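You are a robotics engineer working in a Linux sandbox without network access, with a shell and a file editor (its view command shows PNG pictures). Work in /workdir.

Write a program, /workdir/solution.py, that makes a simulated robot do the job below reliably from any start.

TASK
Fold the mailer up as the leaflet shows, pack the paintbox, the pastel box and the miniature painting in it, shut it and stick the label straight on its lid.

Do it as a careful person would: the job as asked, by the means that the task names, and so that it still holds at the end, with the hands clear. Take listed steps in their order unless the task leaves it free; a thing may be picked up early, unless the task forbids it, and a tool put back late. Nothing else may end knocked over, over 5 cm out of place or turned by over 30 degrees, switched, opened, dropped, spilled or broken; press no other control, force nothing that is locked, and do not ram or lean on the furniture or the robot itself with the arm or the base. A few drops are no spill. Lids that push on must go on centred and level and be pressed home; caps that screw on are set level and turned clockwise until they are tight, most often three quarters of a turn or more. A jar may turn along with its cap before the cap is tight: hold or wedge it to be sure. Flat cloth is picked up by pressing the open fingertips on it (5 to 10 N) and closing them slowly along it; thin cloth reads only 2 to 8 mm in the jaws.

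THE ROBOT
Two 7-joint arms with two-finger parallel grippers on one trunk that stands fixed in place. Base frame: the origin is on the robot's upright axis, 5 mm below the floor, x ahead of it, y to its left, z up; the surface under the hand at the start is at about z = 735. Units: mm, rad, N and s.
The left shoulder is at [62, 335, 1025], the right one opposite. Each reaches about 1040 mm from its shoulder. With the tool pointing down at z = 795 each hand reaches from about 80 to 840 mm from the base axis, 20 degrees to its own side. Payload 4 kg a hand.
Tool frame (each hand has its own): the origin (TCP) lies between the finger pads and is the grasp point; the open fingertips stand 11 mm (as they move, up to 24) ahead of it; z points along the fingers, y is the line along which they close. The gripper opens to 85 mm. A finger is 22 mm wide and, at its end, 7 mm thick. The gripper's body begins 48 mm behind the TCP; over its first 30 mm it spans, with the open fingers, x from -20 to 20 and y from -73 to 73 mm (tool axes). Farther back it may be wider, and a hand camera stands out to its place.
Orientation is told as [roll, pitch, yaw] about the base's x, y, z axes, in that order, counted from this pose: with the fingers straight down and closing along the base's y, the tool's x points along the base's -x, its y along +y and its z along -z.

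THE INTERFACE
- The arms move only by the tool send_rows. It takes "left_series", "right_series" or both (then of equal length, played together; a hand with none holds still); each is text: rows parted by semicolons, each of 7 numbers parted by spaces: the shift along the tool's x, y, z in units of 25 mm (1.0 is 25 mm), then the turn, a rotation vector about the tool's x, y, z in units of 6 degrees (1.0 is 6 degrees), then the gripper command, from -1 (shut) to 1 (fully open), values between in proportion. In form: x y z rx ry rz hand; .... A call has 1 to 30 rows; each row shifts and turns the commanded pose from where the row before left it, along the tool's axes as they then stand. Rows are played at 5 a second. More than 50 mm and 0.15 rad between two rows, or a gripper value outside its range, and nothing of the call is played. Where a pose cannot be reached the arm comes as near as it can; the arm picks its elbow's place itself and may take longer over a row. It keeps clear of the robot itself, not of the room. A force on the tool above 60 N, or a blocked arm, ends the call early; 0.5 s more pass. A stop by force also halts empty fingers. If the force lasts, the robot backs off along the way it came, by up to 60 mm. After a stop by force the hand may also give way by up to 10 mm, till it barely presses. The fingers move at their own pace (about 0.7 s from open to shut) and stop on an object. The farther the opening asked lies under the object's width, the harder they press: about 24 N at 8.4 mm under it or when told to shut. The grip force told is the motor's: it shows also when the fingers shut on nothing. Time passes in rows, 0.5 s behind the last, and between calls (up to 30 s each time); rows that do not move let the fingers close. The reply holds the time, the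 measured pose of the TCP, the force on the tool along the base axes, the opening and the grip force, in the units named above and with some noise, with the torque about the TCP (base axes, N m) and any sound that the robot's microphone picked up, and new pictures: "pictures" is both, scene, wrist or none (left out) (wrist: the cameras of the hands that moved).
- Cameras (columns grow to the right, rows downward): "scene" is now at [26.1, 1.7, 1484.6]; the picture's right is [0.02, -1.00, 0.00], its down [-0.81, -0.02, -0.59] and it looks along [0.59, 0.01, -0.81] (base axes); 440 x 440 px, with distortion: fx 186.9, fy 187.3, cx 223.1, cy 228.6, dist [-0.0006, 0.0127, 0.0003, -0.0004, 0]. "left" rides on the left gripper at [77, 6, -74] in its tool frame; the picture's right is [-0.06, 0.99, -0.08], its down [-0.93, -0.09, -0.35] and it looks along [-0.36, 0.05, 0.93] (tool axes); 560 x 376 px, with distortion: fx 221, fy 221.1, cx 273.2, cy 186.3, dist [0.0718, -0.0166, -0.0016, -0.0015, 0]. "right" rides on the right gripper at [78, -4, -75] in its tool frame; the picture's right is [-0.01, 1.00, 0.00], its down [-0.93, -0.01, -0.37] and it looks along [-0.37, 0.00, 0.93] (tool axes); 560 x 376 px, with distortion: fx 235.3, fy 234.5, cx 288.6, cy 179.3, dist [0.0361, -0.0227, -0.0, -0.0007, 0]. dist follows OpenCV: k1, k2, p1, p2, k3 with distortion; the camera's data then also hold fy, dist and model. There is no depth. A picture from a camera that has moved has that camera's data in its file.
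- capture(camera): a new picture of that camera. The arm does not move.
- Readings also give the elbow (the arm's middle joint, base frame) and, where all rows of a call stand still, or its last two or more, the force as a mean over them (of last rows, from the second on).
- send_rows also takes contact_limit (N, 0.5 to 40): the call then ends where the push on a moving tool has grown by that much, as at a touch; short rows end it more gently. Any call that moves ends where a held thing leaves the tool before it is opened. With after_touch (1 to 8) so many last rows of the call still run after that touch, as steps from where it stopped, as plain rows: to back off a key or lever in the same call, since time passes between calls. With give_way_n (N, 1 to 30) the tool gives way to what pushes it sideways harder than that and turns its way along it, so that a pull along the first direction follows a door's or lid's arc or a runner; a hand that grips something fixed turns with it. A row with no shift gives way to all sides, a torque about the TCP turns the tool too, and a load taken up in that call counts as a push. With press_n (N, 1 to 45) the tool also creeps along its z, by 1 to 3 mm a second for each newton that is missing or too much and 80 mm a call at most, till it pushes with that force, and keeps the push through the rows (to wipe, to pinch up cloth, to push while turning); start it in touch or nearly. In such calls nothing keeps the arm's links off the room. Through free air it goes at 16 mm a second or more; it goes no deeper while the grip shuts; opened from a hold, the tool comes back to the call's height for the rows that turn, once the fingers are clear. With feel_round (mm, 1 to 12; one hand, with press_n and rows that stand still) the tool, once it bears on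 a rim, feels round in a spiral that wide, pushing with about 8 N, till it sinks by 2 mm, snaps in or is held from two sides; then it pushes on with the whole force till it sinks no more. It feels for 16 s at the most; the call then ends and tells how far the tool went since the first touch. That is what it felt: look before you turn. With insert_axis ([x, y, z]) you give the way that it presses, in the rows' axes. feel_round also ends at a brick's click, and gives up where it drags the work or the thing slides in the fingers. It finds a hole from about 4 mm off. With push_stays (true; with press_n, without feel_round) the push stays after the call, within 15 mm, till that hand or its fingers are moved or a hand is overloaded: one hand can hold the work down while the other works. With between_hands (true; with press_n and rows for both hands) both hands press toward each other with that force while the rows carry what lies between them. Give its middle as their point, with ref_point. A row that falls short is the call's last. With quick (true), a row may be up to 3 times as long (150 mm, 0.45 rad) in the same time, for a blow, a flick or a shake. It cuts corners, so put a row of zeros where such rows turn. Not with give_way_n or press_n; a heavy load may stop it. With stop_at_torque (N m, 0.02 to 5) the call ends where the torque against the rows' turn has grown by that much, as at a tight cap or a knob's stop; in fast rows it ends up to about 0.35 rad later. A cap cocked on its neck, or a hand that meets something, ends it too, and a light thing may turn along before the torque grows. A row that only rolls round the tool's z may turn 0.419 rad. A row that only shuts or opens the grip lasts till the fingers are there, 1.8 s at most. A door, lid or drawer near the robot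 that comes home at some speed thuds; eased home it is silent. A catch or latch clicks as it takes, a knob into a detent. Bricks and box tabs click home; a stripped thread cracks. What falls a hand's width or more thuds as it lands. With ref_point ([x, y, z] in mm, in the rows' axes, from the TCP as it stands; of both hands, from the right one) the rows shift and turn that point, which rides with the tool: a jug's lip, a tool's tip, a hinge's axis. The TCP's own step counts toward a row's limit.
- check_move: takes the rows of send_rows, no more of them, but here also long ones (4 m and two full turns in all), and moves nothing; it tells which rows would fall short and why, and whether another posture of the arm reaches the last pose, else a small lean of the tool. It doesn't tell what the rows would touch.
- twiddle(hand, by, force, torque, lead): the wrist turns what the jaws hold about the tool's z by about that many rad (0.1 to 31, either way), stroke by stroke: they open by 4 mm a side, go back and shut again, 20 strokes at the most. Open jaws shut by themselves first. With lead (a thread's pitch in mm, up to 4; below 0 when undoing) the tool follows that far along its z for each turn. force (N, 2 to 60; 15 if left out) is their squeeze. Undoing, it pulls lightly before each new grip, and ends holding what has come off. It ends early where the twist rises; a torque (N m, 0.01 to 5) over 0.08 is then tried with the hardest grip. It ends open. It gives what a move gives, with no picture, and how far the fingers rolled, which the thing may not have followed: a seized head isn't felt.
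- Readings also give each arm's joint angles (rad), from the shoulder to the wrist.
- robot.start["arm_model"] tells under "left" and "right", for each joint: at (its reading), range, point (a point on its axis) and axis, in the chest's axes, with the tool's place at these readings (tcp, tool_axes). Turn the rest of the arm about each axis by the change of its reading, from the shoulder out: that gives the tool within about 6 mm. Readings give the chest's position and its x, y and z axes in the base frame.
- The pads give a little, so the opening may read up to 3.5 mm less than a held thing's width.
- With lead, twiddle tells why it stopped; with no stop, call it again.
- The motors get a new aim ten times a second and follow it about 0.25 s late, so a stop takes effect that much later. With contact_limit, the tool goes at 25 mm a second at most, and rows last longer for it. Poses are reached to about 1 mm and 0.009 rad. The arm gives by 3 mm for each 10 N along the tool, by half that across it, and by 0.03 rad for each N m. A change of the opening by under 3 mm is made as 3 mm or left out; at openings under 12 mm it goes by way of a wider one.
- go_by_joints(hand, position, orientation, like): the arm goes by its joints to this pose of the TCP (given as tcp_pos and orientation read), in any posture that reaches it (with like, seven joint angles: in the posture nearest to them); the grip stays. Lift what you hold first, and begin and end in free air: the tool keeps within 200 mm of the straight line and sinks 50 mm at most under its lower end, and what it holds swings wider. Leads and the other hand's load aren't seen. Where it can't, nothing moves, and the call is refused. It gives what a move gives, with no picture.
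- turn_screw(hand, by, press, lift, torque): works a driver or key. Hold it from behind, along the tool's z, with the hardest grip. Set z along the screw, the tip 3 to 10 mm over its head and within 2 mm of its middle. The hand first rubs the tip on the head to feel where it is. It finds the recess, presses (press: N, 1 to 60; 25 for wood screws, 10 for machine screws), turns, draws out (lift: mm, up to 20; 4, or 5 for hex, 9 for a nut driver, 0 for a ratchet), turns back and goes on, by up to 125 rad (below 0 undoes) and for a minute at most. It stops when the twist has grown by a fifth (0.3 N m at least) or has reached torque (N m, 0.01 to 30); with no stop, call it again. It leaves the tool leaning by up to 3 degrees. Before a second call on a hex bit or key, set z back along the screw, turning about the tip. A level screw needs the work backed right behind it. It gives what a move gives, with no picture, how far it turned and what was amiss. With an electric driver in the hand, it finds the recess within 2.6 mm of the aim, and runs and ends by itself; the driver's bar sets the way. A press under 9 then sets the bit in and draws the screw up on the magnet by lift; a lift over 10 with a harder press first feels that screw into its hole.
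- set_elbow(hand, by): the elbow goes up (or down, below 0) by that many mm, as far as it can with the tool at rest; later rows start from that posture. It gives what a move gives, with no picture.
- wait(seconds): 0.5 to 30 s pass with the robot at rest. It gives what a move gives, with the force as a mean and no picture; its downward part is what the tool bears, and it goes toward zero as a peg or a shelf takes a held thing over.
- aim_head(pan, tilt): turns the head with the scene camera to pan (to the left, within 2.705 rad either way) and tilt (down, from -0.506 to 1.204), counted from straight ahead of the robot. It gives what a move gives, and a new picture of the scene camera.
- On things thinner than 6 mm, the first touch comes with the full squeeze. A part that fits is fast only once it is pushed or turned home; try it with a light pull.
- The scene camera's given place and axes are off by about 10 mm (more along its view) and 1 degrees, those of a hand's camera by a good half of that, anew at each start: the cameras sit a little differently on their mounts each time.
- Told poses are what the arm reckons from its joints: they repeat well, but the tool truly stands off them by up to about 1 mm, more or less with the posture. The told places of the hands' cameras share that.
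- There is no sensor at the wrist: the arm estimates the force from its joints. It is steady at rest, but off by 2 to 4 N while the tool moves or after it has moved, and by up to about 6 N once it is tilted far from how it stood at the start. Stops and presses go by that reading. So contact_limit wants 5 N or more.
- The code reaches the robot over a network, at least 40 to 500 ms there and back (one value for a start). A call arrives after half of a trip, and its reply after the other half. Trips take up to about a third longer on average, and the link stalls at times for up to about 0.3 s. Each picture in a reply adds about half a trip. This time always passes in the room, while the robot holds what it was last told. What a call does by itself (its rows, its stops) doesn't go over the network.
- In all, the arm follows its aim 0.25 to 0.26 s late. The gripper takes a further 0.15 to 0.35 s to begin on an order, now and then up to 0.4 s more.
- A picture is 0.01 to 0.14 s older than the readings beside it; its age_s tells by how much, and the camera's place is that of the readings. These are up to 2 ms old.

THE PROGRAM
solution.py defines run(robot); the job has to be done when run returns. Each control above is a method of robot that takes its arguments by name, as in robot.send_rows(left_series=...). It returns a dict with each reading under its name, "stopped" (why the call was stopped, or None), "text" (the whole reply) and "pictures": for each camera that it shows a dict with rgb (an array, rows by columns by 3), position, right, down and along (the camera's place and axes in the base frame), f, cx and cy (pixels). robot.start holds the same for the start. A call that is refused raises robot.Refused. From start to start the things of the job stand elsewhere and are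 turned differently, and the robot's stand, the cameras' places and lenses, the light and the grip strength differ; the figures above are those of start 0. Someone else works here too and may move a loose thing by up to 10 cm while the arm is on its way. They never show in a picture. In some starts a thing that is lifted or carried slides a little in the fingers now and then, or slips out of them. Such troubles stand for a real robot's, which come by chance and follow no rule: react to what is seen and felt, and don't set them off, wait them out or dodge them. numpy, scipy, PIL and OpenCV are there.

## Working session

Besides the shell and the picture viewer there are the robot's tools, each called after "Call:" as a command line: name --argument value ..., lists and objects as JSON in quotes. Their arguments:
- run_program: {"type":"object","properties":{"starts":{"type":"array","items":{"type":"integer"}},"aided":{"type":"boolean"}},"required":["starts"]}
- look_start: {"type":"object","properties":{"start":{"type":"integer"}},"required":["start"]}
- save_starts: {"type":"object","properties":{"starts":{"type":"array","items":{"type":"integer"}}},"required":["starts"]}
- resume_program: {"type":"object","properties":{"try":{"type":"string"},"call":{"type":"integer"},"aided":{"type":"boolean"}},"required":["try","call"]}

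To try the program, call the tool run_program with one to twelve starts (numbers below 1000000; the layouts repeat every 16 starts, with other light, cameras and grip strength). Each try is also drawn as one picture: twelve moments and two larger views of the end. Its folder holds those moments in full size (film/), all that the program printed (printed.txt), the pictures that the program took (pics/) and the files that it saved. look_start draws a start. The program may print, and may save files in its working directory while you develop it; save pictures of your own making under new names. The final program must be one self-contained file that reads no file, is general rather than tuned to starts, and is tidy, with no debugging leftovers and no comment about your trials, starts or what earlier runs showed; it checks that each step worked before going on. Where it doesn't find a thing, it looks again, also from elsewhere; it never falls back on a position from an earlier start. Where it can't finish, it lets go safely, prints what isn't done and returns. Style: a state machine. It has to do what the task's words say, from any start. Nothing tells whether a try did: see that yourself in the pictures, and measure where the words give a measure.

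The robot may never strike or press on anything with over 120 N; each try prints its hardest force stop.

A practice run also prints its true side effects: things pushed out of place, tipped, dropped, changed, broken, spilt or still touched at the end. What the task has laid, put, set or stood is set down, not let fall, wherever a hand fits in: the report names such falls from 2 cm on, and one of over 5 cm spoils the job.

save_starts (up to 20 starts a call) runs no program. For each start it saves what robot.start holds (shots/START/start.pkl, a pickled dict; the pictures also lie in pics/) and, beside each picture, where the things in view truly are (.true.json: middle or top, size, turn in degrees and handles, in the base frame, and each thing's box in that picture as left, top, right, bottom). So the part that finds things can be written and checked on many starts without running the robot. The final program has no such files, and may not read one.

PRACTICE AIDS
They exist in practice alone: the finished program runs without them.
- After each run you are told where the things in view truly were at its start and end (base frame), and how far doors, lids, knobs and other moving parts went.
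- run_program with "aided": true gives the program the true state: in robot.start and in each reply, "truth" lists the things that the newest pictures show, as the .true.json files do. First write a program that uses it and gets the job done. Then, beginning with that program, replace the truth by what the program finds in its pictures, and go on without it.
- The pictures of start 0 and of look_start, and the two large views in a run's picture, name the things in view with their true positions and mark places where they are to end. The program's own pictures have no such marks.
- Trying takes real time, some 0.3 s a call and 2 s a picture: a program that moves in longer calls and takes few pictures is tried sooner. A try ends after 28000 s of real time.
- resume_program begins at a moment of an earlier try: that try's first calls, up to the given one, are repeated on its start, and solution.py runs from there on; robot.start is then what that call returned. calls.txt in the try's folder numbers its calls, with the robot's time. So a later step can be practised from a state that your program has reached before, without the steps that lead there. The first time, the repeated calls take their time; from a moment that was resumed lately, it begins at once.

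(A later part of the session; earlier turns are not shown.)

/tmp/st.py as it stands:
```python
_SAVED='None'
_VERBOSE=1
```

```bash
cd /workdir && cat dev/src/b_arm.py dev/src/c_rig.py
```

```text
# ---------------------------------------------------------------- arm model and route planning

HAND_BALLS = np.array([(0, 0, -72, 26), (0, 0, -102, 42), (-34, 0, -102, 27), (84, 0, -100, 26), (55, 0, -108, 16),
                       (52, 24, -155, 28), (52, -24, -155, 28), (0, 0, -150, 44), (0, 0, -200, 44), (0, 0, -255, 48),
                       (0, 0, -309, 58)], float)
FOREARM_SHARES, UPPER_ARM_SHARES = (0.2, 0.4, 0.6, 0.8, 1), (0.18, 0.36, 0.54, 0.72)
LINK_RADII = vec(48, 48, 48, 52, 62, 55, 55, 55, 58)


def hand_balls(opening):
    """Balls (x, y, z, radius in tool axes) that stand for the hand up to the wrist."""
    w, tip = opening / 2, tip_lead(opening)
    finger = np.array([(5, w + 4, tip - 6, 6), (-5, w + 4, tip - 6, 6), (0, w + 6, tip - 18, 11), (0, w + 7, tip - 34, 12),
                       (0, w + 15, tip - 50, 16), (0, 32 + 0.66 * w, -42, 17), (0, 44 + 0.3 * w, -68, 22)])
    return np.vstack([finger, finger * (1, -1, 1, 1), HAND_BALLS])


def swept_balls(poses):
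    balls = [hand_balls(pose.g) for pose in poses]
    return np.array([pose.p + b[:, :3] @ pose.R.T for pose, b in zip(poses, balls)]), balls[0][:, 3]


class Surroundings(NamedTuple):
    """What an arm has to keep clear of: blocks, and the balls of the other arm."""
    blocks: list
    centres: np.ndarray
    radii: np.ndarray

    def gaps(self, centres, radii):
        squares = (centres ** 2).sum(-1)[..., None] + (self.centres ** 2).sum(-1) - 2 * centres @ self.centres.T
        to_arm = (np.sqrt(np.maximum(squares, 0)) - self.radii).min(-1, initial=np.inf) - radii
        return np.minimum(to_arm, clearance(centres, radii, self.blocks))


class Arm:
    """Kinematics of one arm, for many postures at once."""

    def __init__(self, model, chest, side):
        self.side = side
        self.rest = vec(*model["at"])
        self.low, self.high = np.array(model["range"]).T
        self.points = chest.point(model["point"])
        self.axes = unit(np.array(model["axis"]) @ chest.R.T)
        self.crosses = np.array([np.cross(np.eye(3), axis) for axis in self.axes])
        self.tool = chest.times(Frame(vec(*model["tcp"]), Rotation.from_matrix(np.array(model["tool_axes"]).T).as_matrix()))
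        self.random = np.random.default_rng(0)

    def forward(self, q):
        """TCP, tool axes, joint points and joint axes."""
        R, t = np.tile(np.eye(3), (len(q), 1, 1)), np.zeros((len(q), 3))
        points, axes = [], []
        for point, axis, cross, angle in zip(self.points, self.axes, self.crosses, (q - self.rest).T):
            points.append(t + R @ point)
            axes.append(R @ axis)
            R = R @ (np.eye(3) + np.sin(angle)[:, None, None] * cross + (1 - np.cos(angle))[:, None, None] * (cross @ cross))
            t = points[-1] - R @ point
        return t + R @ self.tool.o, R @ self.tool.R, np.stack(points, 1), np.stack(axes, 1)

    def solve(self, q, pose, rounds):
        """Least joint motion to a pose, as the robot's own control does it, and what is left of the way."""
        for _ in range(rounds):
            tcp, R, points, axes = self.forward(q)
            error = np.hstack([pose.p - tcp, 300 * rotation_vector(pose.R @ R.swapaxes(1, 2))])
            jacobian = np.concatenate([np.cross(axes, tcp[:, None] - points), 300 * axes], 2)
            step = (jacobian @ np.linalg.solve(jacobian.swapaxes(1, 2) @ jacobian + 100 * np.eye(6), error[..., None]))[..., 0]
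            q = q + step / np.maximum(1, 2 * abs(step).max(1, keepdims=True))
        return q, length(error)

    def postures(self, pose, near):
        """Different postures within the joint limits that reach a pose."""
        seeds = self.random.uniform(vec(-2, 0, -2.4, 0.6, -3, -1.8, -3), vec(2, 1.6, 2.4, 2.2, 3, 1.8, 3), (70, 7))
        q, error = self.solve(np.vstack([near, near + self.random.normal(0, 0.35, (14, 7)), seeds]), pose, 22)
        q = wrapped(q, 2 * np.pi)
        return q[(error < 0.5) & (self.slack(q) > 0.02)]

    def slack(self, q):
        return np.minimum(q - self.low, self.high - q).min(-1)

    def balls(self, q, tool_balls):
        tcp, R, points, _ = self.forward(q)
        shoulder, elbow, wrist = points[:, 1], points[:, 3], points[:, 5]
        links = [wrist + (elbow - wrist) * u for u in FOREARM_SHARES] + [elbow + (shoulder - elbow) * u for u in UPPER_ARM_SHARES]
        tool = tcp[:, None] + tool_balls[:, :3] @ R.swapaxes(1, 2)
        return np.concatenate([np.stack(links, 1), tool], 1), np.append(LINK_RADII, tool_balls[:, 3])

    def ease(self, q, poses, around):
        """How freely the arm follows close-set poses from each posture: below 0 it cannot, 1 is ample."""
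        track, worst = [q], np.ones(len(q))
        for pose in poses:
            q, error = self.solve(q, pose, 3)
            worst = np.minimum.reduce([worst, 2 - error, (0.75 - abs(q - track[-1]).max(1)) / 0.4, self.slack(q) / 0.3])
            track.append(q)
        track = np.array(track[::2] + track[-1:])
        gaps = around.gaps(*self.balls(track.reshape(-1, 7), HAND_BALLS[:0])).reshape(len(track), len(q), -1)
        return np.minimum(worst, (gaps.min((0, 2)) - 15) / 70)

    def compliance(self, q):
        """How far the TCP gives way under a force."""
        (tcp,), (R,), (points,), (axes,) = self.forward(q[None])
        levers = np.cross(axes, tcp - points)
        return levers.T @ np.diag([1 / 1.1e6] * 4 + [1 / 5.7e5] * 3) @ levers + R @ np.diag([0.17, 0.17, 0.3]) @ R.T


class Router:
    """Finds a way through joint space on which an arm touches nothing."""
    MARGIN = 30

    def __init__(self, arm, tool_balls, around, start, goal):
        self.arm, self.tool_balls, self.around = arm, tool_balls, around
        self.ends = np.array([start, goal])
        self.end_centres, radii = arm.balls(self.ends, tool_balls)
        self.end_gaps = around.gaps(self.end_centres, radii)

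    def free(self, a, b):
        q = np.linspace(a, b, int(abs(b - a) @ vec(22, 22, 18, 18, 10, 10, 4)) + 2)
        centres, radii = self.arm.balls(q, self.tool_balls)
        near_ends = (self.end_gaps - 3 + 0.08 * length(centres[:, None] - self.end_centres)).min(1)
        return bool((self.around.gaps(centres, radii) >= np.minimum(near_ends, self.MARGIN)).all())

    def search(self):
        """The postures to pass through after the start, or None."""
        start, goal = self.ends
        if self.free(start, goal):
            return [goal]
        trees = [[[start]], [[goal]]]
        for attempt in range(260):
            spread = 0.15 + attempt / 260
            via = start + (goal - start) * self.arm.random.uniform(-0.1, 1.1) + self.arm.random.normal(0, spread, 7)
            via[1] -= 0.25
            via = np.clip(via, self.arm.low + 0.1, self.arm.high - 0.1)
            ways = [min(tree, key=lambda way: length(way[-1] - via)) for tree in trees]
            joined = [self.free(way[-1], via) for way in ways]
            if all(joined):
                return self.shortened(ways[0] + [via] + ways[1][::-1])
            for tree, way, joins in zip(trees, ways, joined):
                if joins:
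                    tree.append(way + [via])
        return None

    def shortened(self, way):
        if len(way) == 1:
            return []
        farthest = next((k for k in range(len(way) - 1, 1, -1) if self.free(way[0], way[k])), 1)
        return [way[farthest]] + self.shortened(way[farthest:])

    def legs(self, a, b):
        """Split a joint move into parts on which the tool goes nearly straight."""
        tcp = self.arm.forward(np.linspace(a, b, 9))[0]
        bulge = length(tcp - np.linspace(tcp[0], tcp[-1], 9)).max()
        sag = min(tcp[0, 2], tcp[-1, 2]) - tcp[:, 2].min()
        if bulge < 110 and sag < 25:
            return [b]
        return self.legs(a, (a + b) / 2) + self.legs((a + b) / 2, b)


# ---------------------------------------------------------------- the robot

TOOL_DOWN = np.diag([-1.0, 1.0, -1.0])
NAMES = {RIGHT: "right", LEFT: "left"}


class Rig:
    """The robot: plays paths given in the base frame, and keeps the newest readings."""

    def __init__(self, robot):
        self.robot = robot
        self.readings = dict(robot.start)
        self.clicks = 0
        self.chest = Frame(vec(*robot.start["chest position"]), np.array(robot.start["chest axes"]).T)
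        self.body = [Block(self.chest, (-130, -480, -1000), (160, 480, -285)),
                     Block(self.chest, (-110, -50, -285), (-10, 50, 420)),
                     Block(self.chest, (-120, -110, 400), (70, 110, 560))]
        self.hands = {side: Hand(self, side) for side in SIDES}

    def call(self, control, **arguments):
        try:
            reply = getattr(self.robot, control)(**arguments)
        except self.robot.Refused as refusal:
            raise Trouble(f"{control} was refused: {refusal}") from None
        self.readings.update(reply)
        self.clicks += reply["text"].count("click")
        return reply

    def wait(self, seconds):
        self.call("wait", seconds=seconds)

    def picture(self, camera):
        return self.call("capture", camera=camera)["pictures"][camera]

    def play(self, paths, stride=45, swing=0.14, settle=0):
        """Move hands together along equally long paths, by at most a stride and a swing for each row."""
        rows = {hand: [] for hand in paths}
        for stage in zip(*(pairwise([hand.aim, *path]) for hand, path in paths.items())):
            steps = max(steps_between(a, b, stride, swing) for a, b in stage)
            for hand, (a, b) in zip(paths, stage):
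                rows[hand] += between(a, b, steps)
        rows = {hand: poses + poses[-1:] * settle for hand, poses in rows.items()}
        while any(rows.values()):
            series = {f"{hand.name}_series": ";".join(self.row(a, b) for a, b in pairwise([hand.aim, *poses[:30]]))
                      for hand, poses in rows.items()}
            reply = self.call("send_rows", **series)
            if reply["stopped"] or "out of reach" in reply["text"]:
                return self.resume(reply, rows, stride, swing)
            for hand, poses in rows.items():
                hand.aim, rows[hand] = poses[:30][-1], poses[30:]

    def resume(self, reply, rows, stride, swing):
        """Go on after a stop that only tells of card leaving the fingers; any other stop is a trouble."""
        reason = reply["stopped"] or "a pose is out of reach"
        if "held thing left" not in reason:
            for hand in self.hands.values() if reply["stopped"] else rows:
                hand.synchronise()
            raise Trouble(reason)
        played = int(reason.split("row ")[1].split()[0].strip(":")) - 1
        left = len(next(iter(rows.values()))) - played
        rest = {hand: rows[hand][played:] if hand in rows else [hand.aim] * left for hand in self.hands.values()}
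        for hand in rest:
            hand.synchronise()
        self.play(rest, stride * 1.05, swing * 1.03)

    @staticmethod
    def row(a, b):
        values = (*(b.p - a.p) @ a.R / 25, *np.degrees(rotation_vector(a.R.T @ b.R)) / 6, np.clip(b.g / 42.5 - 1, -1, 1))
        return " ".join(f"{value:.6f}" for value in values)


class Hand:
    """One arm with its gripper. Its aim is the commanded pose, from which it lags under a load."""

    def __init__(self, rig, side):
        self.rig, self.side, self.name = rig, side, NAMES[side]
        self.arm = Arm(rig.readings["arm_model"][self.name], rig.chest, side)
        self.aim = self.pose
        self.load = HAND_BALLS[:0]

    def read(self, what):
        return np.array(self.rig.readings[f"{self.name}_{what}"], float)

    @property
    def pose(self):
        R = Rotation.from_euler("xyz", self.read("orientation")).as_matrix() @ TOOL_DOWN
        return Pose(self.read("tcp_pos"), R, float(np.clip(self.read("opening"), 0, 85)))

    @property
    def joints(self):
        return self.read("joint angles")

    def tool_balls(self):
        return np.vstack([hand_balls(self.pose.g), self.load])

    def balls(self):
        centres, radii = self.arm.balls(self.joints[None], self.tool_balls())
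        return centres[0], radii

    def around(self, blocks):
        return Surroundings(self.rig.body + blocks, *self.rig.hands[-self.side].balls())

    def synchronise(self):
        self.aim = self.pose.opened(self.aim.g)

    def move(self, path, **pace):
        self.rig.play({self: path}, **pace)

    def grip(self, opening):
        """Drive the fingers to an opening, and tell the one that they reach."""
        self.move([self.aim.opened(opening)], settle=4)
        return self.pose.g

    def lead(self, force):
        """How far the aim has to lead the tool for it to push with a force."""
        return self.arm.compliance(self.joints) @ force

    def push(self):
        """The force with which the tool pushes, from how far it lags."""
        return np.linalg.solve(self.arm.compliance(self.joints), self.aim.p - self.pose.p)

    def relax(self):
        self.move([self.pose.opened(self.aim.g)], stride=8)

    def feel(self, direction, reach):
        """Step in a direction until the tool is held up, and return the pose of the first touch."""
        self.synchronise()
        start = self.aim
        for distance in np.arange(2.5, reach + 2.5, 2.5):
            self.move([start.moved(direction * distance)], settle=1)
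            travel = (self.pose.p - start.p) @ direction
            if distance - travel > 1.5:
                return start.moved(direction * travel)
        raise Trouble("the finger met nothing where it should have")

    def bear(self, pose, limit, rounds=7):
        """Push on toward a pose against a springy load, with no more than a limit of force."""
        self.move([pose], stride=5)
        for _ in range(rounds):
            lead = self.aim.p - pose.p + 0.7 * (pose.p - self.pose.p)
            force = length(np.linalg.solve(self.arm.compliance(self.joints), lead))
            self.move([pose.moved(lead * limit / max(force, limit))], stride=4, settle=3)

    def reach(self, path, blocks):
        """Go through free air to the first pose of a path, in a posture that suits all of it."""
        around, rows = self.around(blocks), filled_in(path)
        straight = filled_in([self.aim.opened(self.pose.g), path[0]])
        gaps = around.gaps(*swept_balls(straight))
        is_free = (gaps >= np.minimum(np.minimum(gaps[0], gaps[-1]) - 3, Router.MARGIN)).all()
        direct = self.arm.ease(self.joints[None], straight + rows, around)[0] if is_free else -np.inf
        if direct < 0.7:
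            postures = self.arm.postures(path[0], self.joints)
            ease = self.arm.ease(postures, rows, around) if len(postures) else np.zeros(0)
            merit = ease - 0.1 - 0.08 * abs(postures - self.joints).max(1)
            for k in np.argsort(-merit)[:4]:
                if ease[k] > -0.1 and merit[k] > direct and self.travel(postures[k], around):
                    break
            else:
                if direct < -0.1:
                    raise Trouble(f"the {self.name} arm has no free way to where it is needed")
        self.move(path[:1], settle=1)
        self.synchronise()

    def travel(self, goal, around):
        router = Router(self.arm, self.tool_balls(), around, self.joints, goal)
        way = router.search()
        if way is None:
            return False
        for q in [q for a, b in pairwise([self.joints, *way]) for q in router.legs(a, b)]:
            (tcp,), (R,), _, _ = self.arm.forward(q[None])
            orientation = Rotation.from_matrix(R @ TOOL_DOWN).as_euler("xyz")
            reply = self.rig.call("go_by_joints", hand=self.name, position=tcp.tolist(), orientation=orientation.tolist(),
                                  like=q.tolist())
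            for hand in self.rig.hands.values() if reply["stopped"] else [self]:
                hand.synchronise()
            if reply["stopped"]:
                raise Trouble(reply["stopped"])
        return True
```

```bash
cd /workdir && cat dev/src/d_mailer.py dev/src/e_vision.py
```

```text
# ---------------------------------------------------------------- the mailer's shape

CARD = 3.0
BASE, FRONT, BACK, LID, TUCK = "base", "front wall", "back wall", "lid", "tuck flap"
EAR, WING, OUTER, TOP, INNER = "ear", "wing", "outer wall", "wall top", "inner wall"


class Panel(NamedTuple):
    """A stiff part of the flat blank: what it hangs on, a point of that crease, the way it runs out, its outline."""
    parent: object
    crease: tuple
    outward: tuple
    outline: np.ndarray


def cut_panels():
    def mirrored(half):
        return np.array(half + [(-x, y) for x, y in half[::-1]], float)

    def flipped(outline, side, end=1):
        return (np.array(outline, float) * (side, end))[::side * end]

    panels = {BASE: Panel(None, (0, 0), (0, 1), mirrored([(98, -57.5), (98, 57.5)])),
              FRONT: Panel(BASE, (0, -57.5), (0, -1), mirrored([(95, -127.1), (95, -57.5)])),
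              BACK: Panel(BASE, (0, 57.5), (0, 1), mirrored([(95, 57.5), (95, 127.7)])),
              LID: Panel(BACK, (0, 127.7), (0, 1), mirrored([(87, 127.7), (87, 239)])),
              TUCK: Panel(LID, (0, 239), (0, 1), mirrored([(82.4, 239), (82.4, 282), (80.7, 289.5), (76.3, 296.3),
                                                           (69.4, 301.2), (60.6, 303)]))}
    for side in SIDES:
        for wall, end in ((FRONT, -1), (BACK, 1)):
            ear = flipped([(95, 60.5), (144, 60.5), (148.5, 65), (148.5, 109.7), (123, 123.7), (95, 125.2)], side, end)
            panels[EAR, side, wall] = Panel(wall, (side * 95, 0), (side, 0), ear)
        wing = flipped([(87, 130), (97, 131.5), (106, 135), (117, 141.7), (130.7, 154.5), (139.1, 164.5), (148, 177.8),
                        (148, 211.6), (87, 233.2)], side)
        panels[WING, side] = Panel(LID, (side * 87, 0), (side, 0), wing)
        parent = BASE
        for part, (x0, y0, x1, y1) in ((OUTER, (98, 59, 168, 59)), (TOP, (168, 55, 175, 55)), (INNER, (175, 55, 243, 52))):
            strip = flipped([(x0, -y0), (x1, -y1), (x1, y1), (x0, y0)], side)
            panels[part, side] = Panel(parent, (side * x0, 0), (side, 0), strip)
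            parent = part, side
    return panels


PANELS = cut_panels()


def folded(angles):
    """For each panel, the frame that takes its middle plane from the flat blank to where these folds put it."""
    frames = {}
    for name, panel in PANELS.items():
        R, crease = turn(vec(panel.outward[1], -panel.outward[0], 0), angles.get(name, 0)), vec(*panel.crease, 0)
        parent = frames.get(panel.parent, Frame(Z * CARD / 2, np.eye(3)))
        frames[name] = parent.times(Frame(crease - R @ crease, R))
    return frames


def outline_sides(outline):
    """Start, end and outward normal of each side of an anticlockwise outline."""
    ends = np.roll(outline, -1, 0)
    return list(zip(outline, ends, unit(ends - outline)[:, ::-1] * (1, -1)))


def outline_marks(outline, spacing=5):
    """Points along an outline, each with its outward normal."""
    return [(a + (b - a) * u, normal) for a, b, normal in outline_sides(outline)
            for u in np.linspace(0, 1, 2 * int(length(b - a) / spacing) + 1)[1::2]]


class Rim:
    """Marks along the outlines of all panels, for comparing the mailer's shape with pictures."""

    def __init__(self):
        self.bounds = np.zeros((len(PANELS), 3, max(len(panel.outline) for panel in PANELS.values())))
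        self.bounds[:, 2] = -1000
        marks = []
        for index, panel in enumerate(PANELS.values()):
            for k, (start, _, normal) in enumerate(outline_sides(panel.outline)):
                self.bounds[index, :, k] = *normal, -normal @ start
            marks += [(index, *point, 0, *normal, 0) for point, normal in outline_marks(panel.outline)]
        for side, way, y in product(SIDES, (1, -1), (-37, -33, -28, -24, 24, 28, 33, 37)):
            marks.append((0, side * 91.8 - way * 2.1, y, 0, way, 0, 0))
        marks = np.array(marks)
        on_tab = (abs(marks[:, 1]) > 242.5) & (abs(abs(marks[:, 2]) - 30) < 14)
        on_notch = (abs(marks[:, 1]) < 13) & (marks[:, 2] < -127)
        marks = marks[~on_tab & ~on_notch]
        self.panels, self.points, self.normals = marks[:, 0].astype(int), marks[:, 1:4], marks[:, 4:]
        beside = np.broadcast_to(self.points + 0.3 * self.normals, (len(PANELS), *self.points.shape))
        self.is_cut = (self.outside(beside) > 0).all(0)

    def outside(self, points):
        """How far points, given for each panel in its own frame, lie outside its outline."""
        return (points[..., :2] @ self.bounds[:, :2] + self.bounds[:, 2:]).max(-1)


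RIM = Rim()


class Mailer(NamedTuple):
    """Where the mailer lies and how far each crease is folded."""
    frame: Frame
    angles: dict
    is_white = True

    def bent(self, changes):
        return self._replace(angles={**self.angles, **changes})

    def shifted(self, x, y, yaw, z=0):
        return self._replace(frame=self.frame.times(level_frame(x, y, z, yaw)))

    def panel_frames(self):
        return [self.frame.times(frame) for frame in folded(self.angles).values()]

    def blocks(self):
        return [Block(frame, (*panel.outline.min(0), -CARD / 2), (*panel.outline.max(0), CARD / 2))
                for frame, panel in zip(self.panel_frames(), PANELS.values())]

    def marks(self, eye):
        """Where the white faces that an eye sees come to their end, with the outline's normals and tangents."""
        origins, axes = (np.array(part)[RIM.panels] for part in zip(*self.panel_frames()))
        normals = np.einsum("nij,nj->ni", axes, RIM.normals)
        points = origins + np.einsum("nij,nj->ni", axes, RIM.points) + normals * ~RIM.is_cut[:, None]
        facing = np.sign(((eye - points) * axes[:, :, 2]).sum(1, keepdims=True))
        return points + facing * axes[:, :, 2] * CARD / 2, normals, np.cross(axes[:, :, 2], normals)

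    def depths(self, eye, points, border):
        """How far the rays from an eye through points go until they meet card."""
        origins, axes = (np.array(part) for part in zip(*self.panel_frames()))
        eyes, rays = (eye - origins)[:, None] @ axes, unit(points - eye) @ axes
        depth = -eyes[..., 2] / np.where(abs(rays[..., 2]) < 1e-6, 1e-6, rays[..., 2])
        hits = (RIM.outside(eyes + rays * depth[..., None]) < border) & (depth > 0)
        return np.where(hits, depth, np.inf).min(0)

    def telling(self, eye):
        """Which marks an eye sees as an edge: in sight, and with a dark cut or no more card beyond them."""
        points, normals, tangents = self.marks(eye)
        rays, faces = unit(points - eye), np.cross(normals, tangents)
        in_sight = (self.depths(eye, points, 3) > length(points - eye) - 4) & (abs((rays * faces).sum(1)) > 0.06)
        lean = (rays * normals).sum(1)
        beyond = points + 4 * unit(normals - rays * lean[:, None])
        return in_sight & (np.isinf(self.depths(eye, beyond, 1)) | RIM.is_cut & (lean < -0.5))


# ---------------------------------------------------------------- cameras and edges

class View:
    """A picture, with the lens and place of its camera and the arms that stand in its way."""

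    def __init__(self, picture, mount, arm_centres, arm_radii):
        self.rgb = np.asarray(picture["rgb"], np.float32)
        self.smooth = cv2.GaussianBlur(self.rgb, (0, 0), 0.6)
        axes = np.column_stack([picture[name] for name in ("right", "down", "along")])
        self.told = Frame(vec(*picture["position"]), Rotation.from_matrix(axes).as_matrix())
        self.told_focal = vec(picture["f"], picture.get("fy", picture["f"]))
        self.middle = vec(picture["cx"], picture["cy"])
        self.distortion = picture.get("dist", np.zeros(5))
        self.arms = arm_centres, arm_radii
        self.mount(mount)

    def mount(self, error):
        """Allow for how the camera differs from its data: a shift and a turn in its own axes, and per cent of focal length."""
        self.frame = self.told.times(Frame(error[:3], Rotation.from_rotvec(error[3:6], degrees=True).as_matrix()))
        self.focal = self.told_focal * (1 + error[6] / 100)
        self.eye = self.frame.o

    def project(self, points):
        local = self.frame.local(points)
        x, y = np.moveaxis(np.clip(local[..., :2] / np.maximum(local[..., 2:], 1), -1.6, 1.6), -1, 0)
        k1, k2, p1, p2, k3 = self.distortion
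        r = x * x + y * y
        gain = 1 + r * (k1 + r * (k2 + r * k3))
        pixels = np.stack([x * gain + 2 * p1 * x * y + p2 * (r + 2 * x * x), y * gain + p1 * (r + 2 * y * y) + 2 * p2 * x * y], -1)
        return np.where(r[..., None] < 2.5, pixels * self.focal + self.middle, -1000)

    def shows(self, points):
        pixels = self.project(points)
        seen = ((pixels > 3) & (pixels < vec(*self.rgb.shape[1::-1]) - 4)).all(-1)
        rays, ranges = unit(points - self.eye), length(points - self.eye)
        for centre, radius in zip(self.arms[0] - self.eye, self.arms[1] + 3):
            if length(centre) > radius + 12:
                along = rays @ centre
                seen &= (along < 0) | (along > ranges) | (centre @ centre - along ** 2 > radius ** 2)
        return seen

    def colours(self, pixels):
        """The colours at a two-dimensional array of pixels."""
        if not pixels.size:
            return np.zeros((*pixels.shape[:-1], 3))
        return cv2.remap(self.smooth, pixels.astype(np.float32), None, cv2.INTER_LINEAR, borderMode=cv2.BORDER_REPLICATE)

    def across(self, points, normals, tangents):
        """The pixels of edge points, and the directions in the picture that lead out over the edge."""
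        pixels = self.project(points)
        ways = unit((self.project(points + tangents) - pixels)[:, ::-1] * (1, -1) + 1e-9)
        return pixels, ways * np.sign(((self.project(points + normals) - pixels) * ways).sum(1, keepdims=True))

    def nearest_edges(self, pixels, ways, reach, of_white):
        """How far along each way white ends, or else the ground's colour begins, and whether that is clear."""
        offsets = np.arange(-reach - 1, reach + 1.1, 0.5)
        lines = pixels[:, None] + ways[:, None] * offsets[:, None]
        profile = sum(self.colours(lines + ways[:, None, ::-1] * (aside, -aside)) for aside in (-1, 0, 1)) / 3
        if of_white or not len(profile):
            profile = whiteness(profile)
        else:
            profile = 60 * np.tanh(length(profile - np.median(profile[:, -1], 0)) / 60) ** 2
        steps, least = profile[:, :-3] - profile[:, 3:], np.maximum(10, 0.22 * profile.max(1))
        offsets = offsets[:-3] + 0.75
        best = 1 + (steps * np.exp(-0.7 * (offsets / reach) ** 2))[:, 1:-1].argmax(1)
        before, peak, after = (steps[np.arange(len(steps)), best + k] for k in (-1, 0, 1))
        is_edge = (peak >= np.maximum(before, after)) & (peak > least)
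        return offsets[best] + 0.25 * (after - before) / np.maximum(2 * peak - before - after, 1e-6), is_edge


def whiteness(rgb):
    """High on card and paper, and about nothing on the table, the fingers and the card's cut edges."""
    return rgb[..., 2] - 0.4 * rgb[..., 0]


class Plan:
    """A picture laid out on a level plane, with rows along y and columns along x of the base frame."""

    def __init__(self, view, middle, half_size, grain):
        self.grain, self.corner = grain, middle - vec(*half_size, 0)
        self.points = self.point(np.stack(np.meshgrid(*(np.arange(2 * half / grain) for half in half_size)), -1))
        self.rgb = cv2.remap(view.rgb, view.project(self.points).astype(np.float32), None, cv2.INTER_LINEAR)
        self.seen = view.shows(self.points)

    def point(self, cells):
        return self.corner + np.asarray(cells, float) @ np.eye(3)[:2] * self.grain

    def cells(self, points):
        return ((points - self.corner)[..., :2] / self.grain).round().astype(np.int32)

    def cover(self, outlines):
        mask = np.zeros(self.seen.shape, np.uint8)
        for outline in outlines:
            cv2.fillConvexPoly(mask, cv2.convexHull(self.cells(outline)), 1)
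        return mask > 0


def cast(points, eye, height):
    """Where points seem to lie on a level plane."""
    return eye + (points - eye) * (height - eye[2]) / (points[..., 2:] - eye[2])


class Edges:
    """The edges that a picture shows near the marks of a shape."""

    def __init__(self, view, shape, reach):
        marks = shape.marks(view.eye)
        self.view = view
        self.sought = np.flatnonzero(shape.telling(view.eye) & view.shows(marks[0]))
        pixels, ways = view.across(*(part[self.sought] for part in marks))
        offsets, is_edge = view.nearest_edges(pixels, ways, reach, shape.is_white)
        self.found, self.ways = self.sought[is_edge], ways[is_edge]
        self.pixels = (pixels + ways * offsets[:, None])[is_edge]

    def misses(self, shape):
        return ((self.view.project(shape.marks(self.view.eye)[0][self.found]) - self.pixels) * self.ways).sum(1)


def fit_edges(views, shape_of, leeway, reaches=(7, 4, 2.5, 2.5)):
    """The parameters, expected within their leeway of zero, for which a shape best meets the edges in the views."""
    def residuals(values, edges, tolerance):
        shape = shape_of(values)
        misses = np.concatenate([seen.misses(shape) for seen in edges])
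        return np.append(np.sign(misses) * np.sqrt(np.log1p((misses / tolerance) ** 2)), values / leeway)

    values = np.zeros(len(leeway))
    for reach in reaches:
        shape = shape_of(values)
        edges = [Edges(view, shape, reach) for view in views]
        values = least_squares(residuals, values, x_scale=leeway, max_nfev=12, xtol=1e-3, ftol=1e-4, args=(edges, reach / 4)).x
    return values


def agreement(views, shape, chosen=None):
    """The share of a shape's edges that the views show in place; low too where they show hardly any."""
    sought, met = 3, 0
    for edges in (Edges(view, shape, 2.5) for view in views):
        sought += len(edges.sought) if chosen is None else chosen[edges.sought].sum()
        met += ((abs(edges.misses(shape)) < 1.3) & (chosen is None or chosen[edges.found])).sum()
    return met / sought
```

```bash
cd /workdir && cat dev/src/f_survey.py dev/src/z_dev.py dev/mk.sh dev/lib.py
```

```text
# ---------------------------------------------------------------- finding things

LABEL_HALF = vec(50, 47.5)
FEEDER_HEIGHT = 75
CORNERS = np.array([(-1, -1), (1, -1), (1, 1), (-1, 1)], float)


def grown(mask, cells):
    return ndimage.distance_transform_edt(~mask) <= cells if mask.any() else mask


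def patches(mask, least=0):
    """The connected parts of a mask, largest first."""
    labels, count = ndimage.label(mask)
    areas = np.bincount(labels.ravel())
    return [labels == k for k in sorted(range(1, count + 1), key=lambda k: -areas[k]) if areas[k] >= least]


def bounding_frame(points):
    """The least rectangle round level points: its middle's frame, turned by under 45 degrees, and its half size."""
    yaw = wrapped(cv2.minAreaRect(points[:, :2].astype(np.float32))[2], 90)
    local = points @ turn(Z, yaw)
    return level_frame(*turn(Z, yaw) @ (local.max(0) + local.min(0)) / 2, yaw), np.ptp(local, axis=0)[:2] / 2


def tint(rgb):
    """Two numbers for a colour that do not change with its brightness."""
    logs = np.log(rgb + 12)
    return np.stack([logs[..., 0] - logs[..., 1], (logs[..., 0] + logs[..., 1] - 2 * logs[..., 2]) / 1.7], -1)


def mailer_cover(plan, eye, mailer):
    outlines = [frame.point(panel.outline @ np.eye(3)[:2]) for frame, panel in zip(mailer.panel_frames(), PANELS.values())]
    return plan.cover(cast(outline, eye, plan.corner[2]) for outline in outlines)


def find_blank(view, height):
    """Search a picture for the flat blank, in any place and turn."""
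    plan = Plan(view, vec(560, 0, height + CARD), (640, 900), 6)
    white = np.log(np.maximum(whiteness(plan.rgb), 0) + 25)
    white = np.where(plan.seen, white, np.median(white[plan.seen])).astype(np.float32)
    rim, normals = RIM.points[RIM.is_cut], RIM.normals[RIM.is_cut]
    best = (-np.inf,)
    for yaw in range(0, 360, 3):
        stencil = np.zeros((111, 111), np.float32)
        for offset in (-12, -6, 6, 12):
            columns, rows = (55.5 + (rim + offset * normals) @ turn(Z, yaw).T[:, :2] / plan.grain).astype(int).T
            np.add.at(stencil, (rows, columns), -np.sign(offset))
        _, score, _, cell = cv2.minMaxLoc(cv2.filter2D(white, -1, stencil))
        best = max(best, (score, yaw, cell))
    return Mailer(level_frame(*plan.point(best[2])[:2], height, best[1]), {})


class Table(NamedTuple):
    """The table top, in a frame with x toward the wall, with its colour and the leaflet that stands on it."""
    frame: Frame
    half: np.ndarray
    leaflet: list

    def inside(self, points):
        return (self.half - abs(self.frame.local(points)[..., :2])).min(-1)

    def top(self):
        return Block(self.frame, (*-self.half - 20, -700), (*self.half + 20, 0))

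    def fixtures(self):
        wall = Block(self.frame, (self.half[0] + 10, -2000, -700), (self.half[0] + 500, 2000, 1500))
        return [wall] + self.leaflet


def table_mask(plan, blank):
    """Where a plan shows the same colour as round the blank."""
    colours, brightness = tint(cv2.GaussianBlur(plan.rgb, (0, 0), 1)), plan.rgb.sum(-1)
    ring = grown(blank, 60 / plan.grain) & ~grown(blank, 15 / plan.grain) & plan.seen
    white = np.median(colours[blank & plan.seen], 0)
    wood = np.median(colours[ring], 0) - white
    share = (colours - white) @ wood / (wood @ wood)
    aside = length(colours - white - share[..., None] * wood)
    return (share > 0.55) & (aside < 0.06 + 0.2 * length(wood)) & (brightness > 0.4 * np.median(brightness[ring])) & plan.seen


def find_table(view, mailer):
    plan = Plan(view, vec(660, 0, mailer.frame.o[2]), (520, 1000), 4)
    blank = mailer_cover(plan, view.eye, mailer)
    wood = ndimage.binary_opening(table_mask(plan, blank), iterations=2)
    frame, half = bounding_frame(plan.points[wood & patches(wood | grown(blank, 4))[0]])
    local = frame.local(plan.points)
    covered = (abs(local[..., :2]) < half - 20).all(-1) & ~wood & ~grown(blank, 4) & plan.seen
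    stands = patches(ndimage.binary_opening(covered, np.ones((7, 7))), least=30000 / plan.grain ** 2)
    return Table(frame, half, [block for patch in stands for block in leaflet_blocks(frame, local[patch])])


def leaflet_blocks(table, hidden):
    """Steps that enclose the leaning leaflet, from the part of the table that it hides."""
    def raggedness(yaw):
        depths = hidden @ turn(Z, yaw)[:, 0]
        return np.percentile(depths, 12) - np.percentile(depths, 0.2)

    yaw = min(range(-30, 31), key=raggedness)
    depths, widths, _ = (hidden @ turn(Z, yaw)).T
    front = np.percentile(depths, 0.2) - 6
    foot = widths[depths < front + 50]
    return [Block(table.times(level_frame(0, 0, 0, yaw)), (front + setback, foot.min() - 8, 0), (front + 205, foot.max() + 8, height))
            for setback, height in ((0, 70), (25, 140), (50, 210), (75, 275))]


class Label(NamedTuple):
    """A flat label, in a frame with y toward the head of its text."""
    frame: Frame
    is_white = True

    def marks(self, eye):
        points, normals = (np.array(part) @ np.eye(3)[:2] for part in zip(*outline_marks(CORNERS * LABEL_HALF, 3)))
        return self.frame.point(points), normals @ self.frame.R.T, np.cross(Z, normals) @ self.frame.R.T

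    def telling(self, eye):
        return True

    def shifted(self, x, y, yaw, z=0):
        return Label(self.frame.times(level_frame(x, y, z, yaw)))

    def feeder(self):
        return [Block(self.frame, (-62, -25, -FEEDER_HEIGHT), (62, 97, 2)), Block(self.frame, (-50, -48, -3), (50, 48, 2))]


def find_label(view, mailer, table):
    """Search a picture for the white label, and tell by the dark feeder under it which way it faces."""
    plan = Plan(view, vec(580, 0, table.frame.o[2] + FEEDER_HEIGHT), (440, 800), 2.5)
    free = ~grown(mailer_cover(plan, view.eye, mailer), 2) & plan.seen & (table.inside(plan.points) > -90)
    white, light = np.log(ndimage.grey_closing(plan.rgb.min(-1), 5) + 20), np.log(plan.rgb.max(-1) + 20)
    white[~free] = np.median(white[free])
    offsets = np.stack(np.meshgrid(*[np.arange(-34, 35) * plan.grain] * 2), -1)
    found = []
    for yaw in range(0, 90, 5):
        beyond = abs(offsets @ turn(Z, yaw)[:2, :2]).max(-1) - LABEL_HALF.mean()
        paper, border = abs(beyond + 10) < 10, abs(beyond - 5) < 5
        contrasts = cv2.filter2D(white, -1, paper / paper.sum() - border / border.sum())
        _, contrast, _, cell = cv2.minMaxLoc(contrasts, free.astype(np.uint8))
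        for facing in range(yaw, 360, 90):
            label = Label(level_frame(*plan.point(cell), facing))
            feeder, sheet = (plan.cover([cast(block.corners(), view.eye, plan.corner[2])]) for block in label.feeder())
            found.append((contrast + light[sheet].mean() - light[feeder & ~sheet].mean(), label))
    return max(found, key=lambda entry: entry[0])[1]


def fit_level(views, shape, leeway, reaches=(7, 4, 2.5, 2.5)):
    """Slide and turn a shape, and raise it if a fourth leeway is given, until it meets the edges in the views."""
    return shape.shifted(*fit_edges(views, lambda values: shape.shifted(*values), vec(*leeway), reaches))


PAINTING, PASTELS, PAINTBOX = "miniature painting", "pastel box", "paintbox"
USUAL_HALF = {PAINTING: vec(38, 25.5), PASTELS: vec(35, 24), PAINTBOX: vec(55, 23)}
ITEM_HEIGHT = 16


class Item(NamedTuple):
    """A flat box, in a frame under its middle with x along its length."""
    frame: Frame
    half: np.ndarray
    is_white = False

    def marks(self, eye):
        points, normals = (np.array(part) for part in zip(*outline_marks(CORNERS, 0.1)))
        points, normals = self.frame.point(points * self.half @ np.eye(3)[:2]), normals @ self.frame.R.T[:2]
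        is_turned_away = ((points - eye) * normals).sum(1, keepdims=True) > 0
        return points + Z * ITEM_HEIGHT * is_turned_away, normals, np.cross(Z, normals)

    def telling(self, eye):
        return True

    def shifted(self, x, y, yaw, longer=0, wider=0):
        return Item(self.frame.times(level_frame(x, y, 0, yaw)), self.half + (longer, wider))

    def block(self):
        return Block(self.frame, (*-self.half, 0), (*self.half, ITEM_HEIGHT + 1))


def find_item(name, plan, ground):
    """Search the ground of a plan for an item by its size and colours; None if it is not there."""
    if not ground.any():
        return None
    logs = np.log(plan.rgb + 12)
    logs = np.where(ground[..., None], logs, np.median(logs[ground], 0))
    coarse = ndimage.median_filter(logs[::round(20 / plan.grain), ::round(20 / plan.grain)], (15, 15, 1))
    red, green, blue = np.moveaxis(logs - cv2.resize(coarse, logs.shape[1::-1]), -1, 0) * ground
    odd = np.minimum(1, np.hypot(red - green, green - blue) / 0.35 + np.maximum(abs(green) - 0.2, 0) / 0.4)
    teal, purple = red - green < -0.3, (blue - green > 0.35) & (red - green > 0.05)
    orange = (red - green > 0.08) & (blue - green < 0.1)
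    colour = {PAINTING: 2.0 * purple - teal, PASTELS: 0.6 * orange - 3.0 * purple - 3.0 * teal, PAINTBOX: 1.0 * teal - orange}[name]
    offsets = np.stack(np.meshgrid(*[np.arange(-round(80 / plan.grain), round(80 / plan.grain) + 1) * plan.grain] * 2), -1)
    best = (-np.inf,)
    for yaw in range(0, 180, 6):
        beyond = (abs(offsets @ turn(Z, yaw)[:2, :2]) - USUAL_HALF[name]).max(-1)
        top, border = (part / part.sum() for part in (beyond < 0, abs(beyond - 7) < 7))
        _, score, _, cell = cv2.minMaxLoc(cv2.filter2D(odd, -1, top - border) + cv2.filter2D(colour, -1, top))
        best = max(best, (score, yaw, cell))
    score, yaw, cell = best
    SCORES.append(round(score, 2))
    return Item(level_frame(*plan.point(cell) - Z * ITEM_HEIGHT, yaw), USUAL_HALF[name]) if score > 0.6 else None




# DEV
import sys as _sys, time as _time, traceback as _tb
array = np.array
_LOG = open('log.txt', 'w'); _DATA = open('data.txt', 'w'); _SHOTS = open('shots.txt', 'w')
np.set_printoptions(precision=1, suppress=True, linewidth=250)
def _repr(x):
    with np.printoptions(precision=12, threshold=10**6, linewidth=10**6): return ' '.join(repr(x).split())
def log(*a): print(*a, file=_LOG, flush=True)
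def _short(n): return ''.join(w[0] for w in n.split()[1:]).upper()
def _mine(k):
    if isinstance(k, str): return _short('m ' + k)
    return NAMES[k[1]][0].upper() + (k[2][0].upper() + 'E' if k[0] == EAR else 'LW' if k[0] == WING else _short('m ' + k[0]))
class _Spy:
    def __init__(s, robot):
        s.robot, s.Refused, s.start, s.n, s.job, s.t0, s.truth, s.t = robot, robot.Refused, dict(robot.start), 0, None, _time.time(), {}, 0
    def __getattr__(s, name):
        def call(**k):
            try: r = getattr(s.robot, name)(**k)
            except s.Refused as e: log('   refused', name, e); raise
            s.n += 1; s.t = r.get('t', s.t)
            extra = [l for l in r['text'].split('\n') if not l.startswith(('t:', 'left_', 'right_', 'chest', 'head', 'taken', 'stops so')) and 'joints allow' not in l]
            if extra: log('   #', s.n, extra)
            if name == 'capture':
                s.truth = {t['name']: t for t in r.get('truth', [])}
                print(_repr(dict(n=s.n, camera=k['camera'], truth=s.truth, **s.snapshot())), file=_SHOTS, flush=True)
            elif _VERBOSE and s.job and getattr(s.job, 'mailer', None):
                j = s.job; j.rig.readings.update(r); f = j.mailer.frame; fr = _sys._getframe(); who = []
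                while fr:
                    if isinstance(fr.f_locals.get('self'), Job): who.append('%s:%d' % (fr.f_code.co_name, fr.f_lineno))
                    fr = fr.f_back
                log('    .%d t%.0f %s %s' % (s.n, s.t, name[0], who[0]), *['%s%s F%s g%.1f s%.2f' % (h.name[0], f.local(h.pose.tip), (h.read('force') @ f.R).round().astype(int), h.pose.g, h.arm.slack(h.joints)) for h in j.hands.values() if h.name + '_series' in k or k.get('hand') == h.name])
            return r
        return call
    def snapshot(s):
        j = s.job
        return dict(job={k: v for k, v in j.__dict__.items() if k not in ('rig', 'hands')}, aims={k: (h.aim, h.load.tolist()) for k, h in j.hands.items()},
                    readings={k: v for k, v in j.rig.readings.items() if k.startswith(('left_', 'right_', 'chest', 'arm_model'))})
    def compare(s, tag=''):
        m = s.job.mailer; T = s.truth; true = {_short(n): v['now'] for n, v in T.items() if 'now' in v}; mine = {_mine(k): v for k, v in m.angles.items()}
        t = ' '.join('%s=%.0f%s' % (k, mine.get(k, 0), '(%.0f)' % true[k] if k in true else '') for k in sorted({*true, *mine}) if abs(mine.get(k, 0)) > 1.5 or abs(true.get(k, 0)) > 1.5)
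        e = 'err%s %.1f tilt%d' % (m.frame.local(vec(*T['mailer']['centre'])) - Z * 1.5, wrapped(T['mailer']['yaw'] - m.frame.yaw), T['mailer']['tilt']) if 'mailer' in T else ''
        log('  ', tag, '#%d' % s.n, m.frame.o, '%.1f' % m.frame.yaw, e, t)
def run(robot):
    global spy
    spy = _Spy(robot); saved = eval(_SAVED)
    if saved: spy.start = {**saved['readings'], **{k: v for k, v in spy.start.items() if k != 'arm_model'}}; spy.n = saved['n']
    job = spy.job = Job(spy)
    if saved:
        job.__dict__.update(saved['job'])
        for k, (aim, load) in saved['aims'].items(): job.hands[k].aim, job.hands[k].load = aim, np.array(load).reshape(-1, 4)
    try: _main(job, saved)
    except Exception: log(_tb.format_exc())
    log('end #%d t%.0f real %.0f..%.0f cpu %.0f' % (spy.n, spy.t, spy.t0 % 1e5, _time.time() % 1e5, _time.process_time()))
#!/bin/bash
# mk.sh [try call] < extra code;  V=1 for a log of every call
cd /workdir
if [ -n "$1" ]; then echo "_SAVED=r'''$(grep -h "^{'n': $2," runs/$1_*/data.txt | head -1)'''" > /tmp/st.py; else echo "_SAVED='None'" > /tmp/st.py; fi
echo "_VERBOSE=${V:-1}" >> /tmp/st.py
cat dev/src/[a-z]_*.py /tmp/st.py - > solution.py; python3 -c "import ast;ast.parse(open('solution.py').read())"
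# dev helper: loads the modules into one namespace
import glob,json,pickle,sys,time,numpy as np,cv2
for _f in sorted(glob.glob('/workdir/dev/src/[a-y]_*.py')): exec(compile(open(_f).read(),_f,'exec'))
np.set_printoptions(precision=1,suppress=True,linewidth=200)
class _S:
    class Refused(Exception): pass
    def __init__(s,n): s.start=pickle.load(open(f'/workdir/shots/{n}/start.pkl','rb'))
def shot(n):
    rig=Rig(_S(n)); c,r=(np.concatenate(p) for p in zip(*(h.balls() for h in rig.hands.values())))
    T={t['name']:t for k in ('left','right','scene') for t in json.load(open(f'/workdir/shots/{n}/pics/000_{k}.true.json'))['things']}
    return rig,{k:View(p,np.zeros(7),c,r) for k,p in rig.robot.start['pictures'].items()},T
def canvas(v,s=1): return cv2.resize(v.rgb[:,:,::-1].astype(np.uint8),None,fx=s,fy=s,interpolation=cv2.INTER_CUBIC)
def dots(im,v,P,col,s=1,r=0):
    for u in (v.project(P)+.5)*s-.5:
        if u[0]>=0: cv2.circle(im,(int(round(u[0])),int(round(u[1]))),r,col,-1)
def wire(im,v,b,col,s=1):
    C=np.array(list(product(*zip(b.low,b.high))),float)
    for i in range(8):
        for k in (1,2,4):
            if not i&k: dots(im,v,b.frame.point(np.linspace(C[i],C[i|k],40)),col,s)
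def sheet(ims,cols,out='/tmp/m.png'):
    H=max(i.shape[0] for i in ims);W=max(i.shape[1] for i in ims); g=np.zeros((-(-len(ims)//cols)*H,cols*W,3),np.uint8)
    for k,i in enumerate(ims): g[k//cols*H:k//cols*H+i.shape[0],k%cols*W:k%cols*W+i.shape[1]]=i
    cv2.imwrite(out,g)
def shots(run):
    """[(view, record)] of a run"""
    d=glob.glob(f'/workdir/runs/{run}*')[0]; recs=[eval(l,{**globals(),'array':np.array,'inf':np.inf}) for l in open(d+'/shots.txt')]
    files=sorted(glob.glob(d+'/pics/*.png'),key=lambda f:int(f.split('/')[-1].split('_')[0])); files=[f for f in files if '/000_' not in f]; out=[]
    for r in recs[::-1]:
        while r['camera'] not in files[-1].split('/')[-1]: files.pop()
        f=files.pop(); p=json.load(open(f[:-4]+'.json')); p['rgb']=cv2.imread(f)[:,:,::-1]
        class R: start=r['readings']
        rig=Rig(R); r['file']=f; r['rig']=rig
        out.append((View(p,np.r_[r["job"]["mounts"][r["camera"]],0][:7],*(np.concatenate(q) for q in zip(*(h.balls() for h in rig.hands.values())))),r))
    return out[::-1]
```

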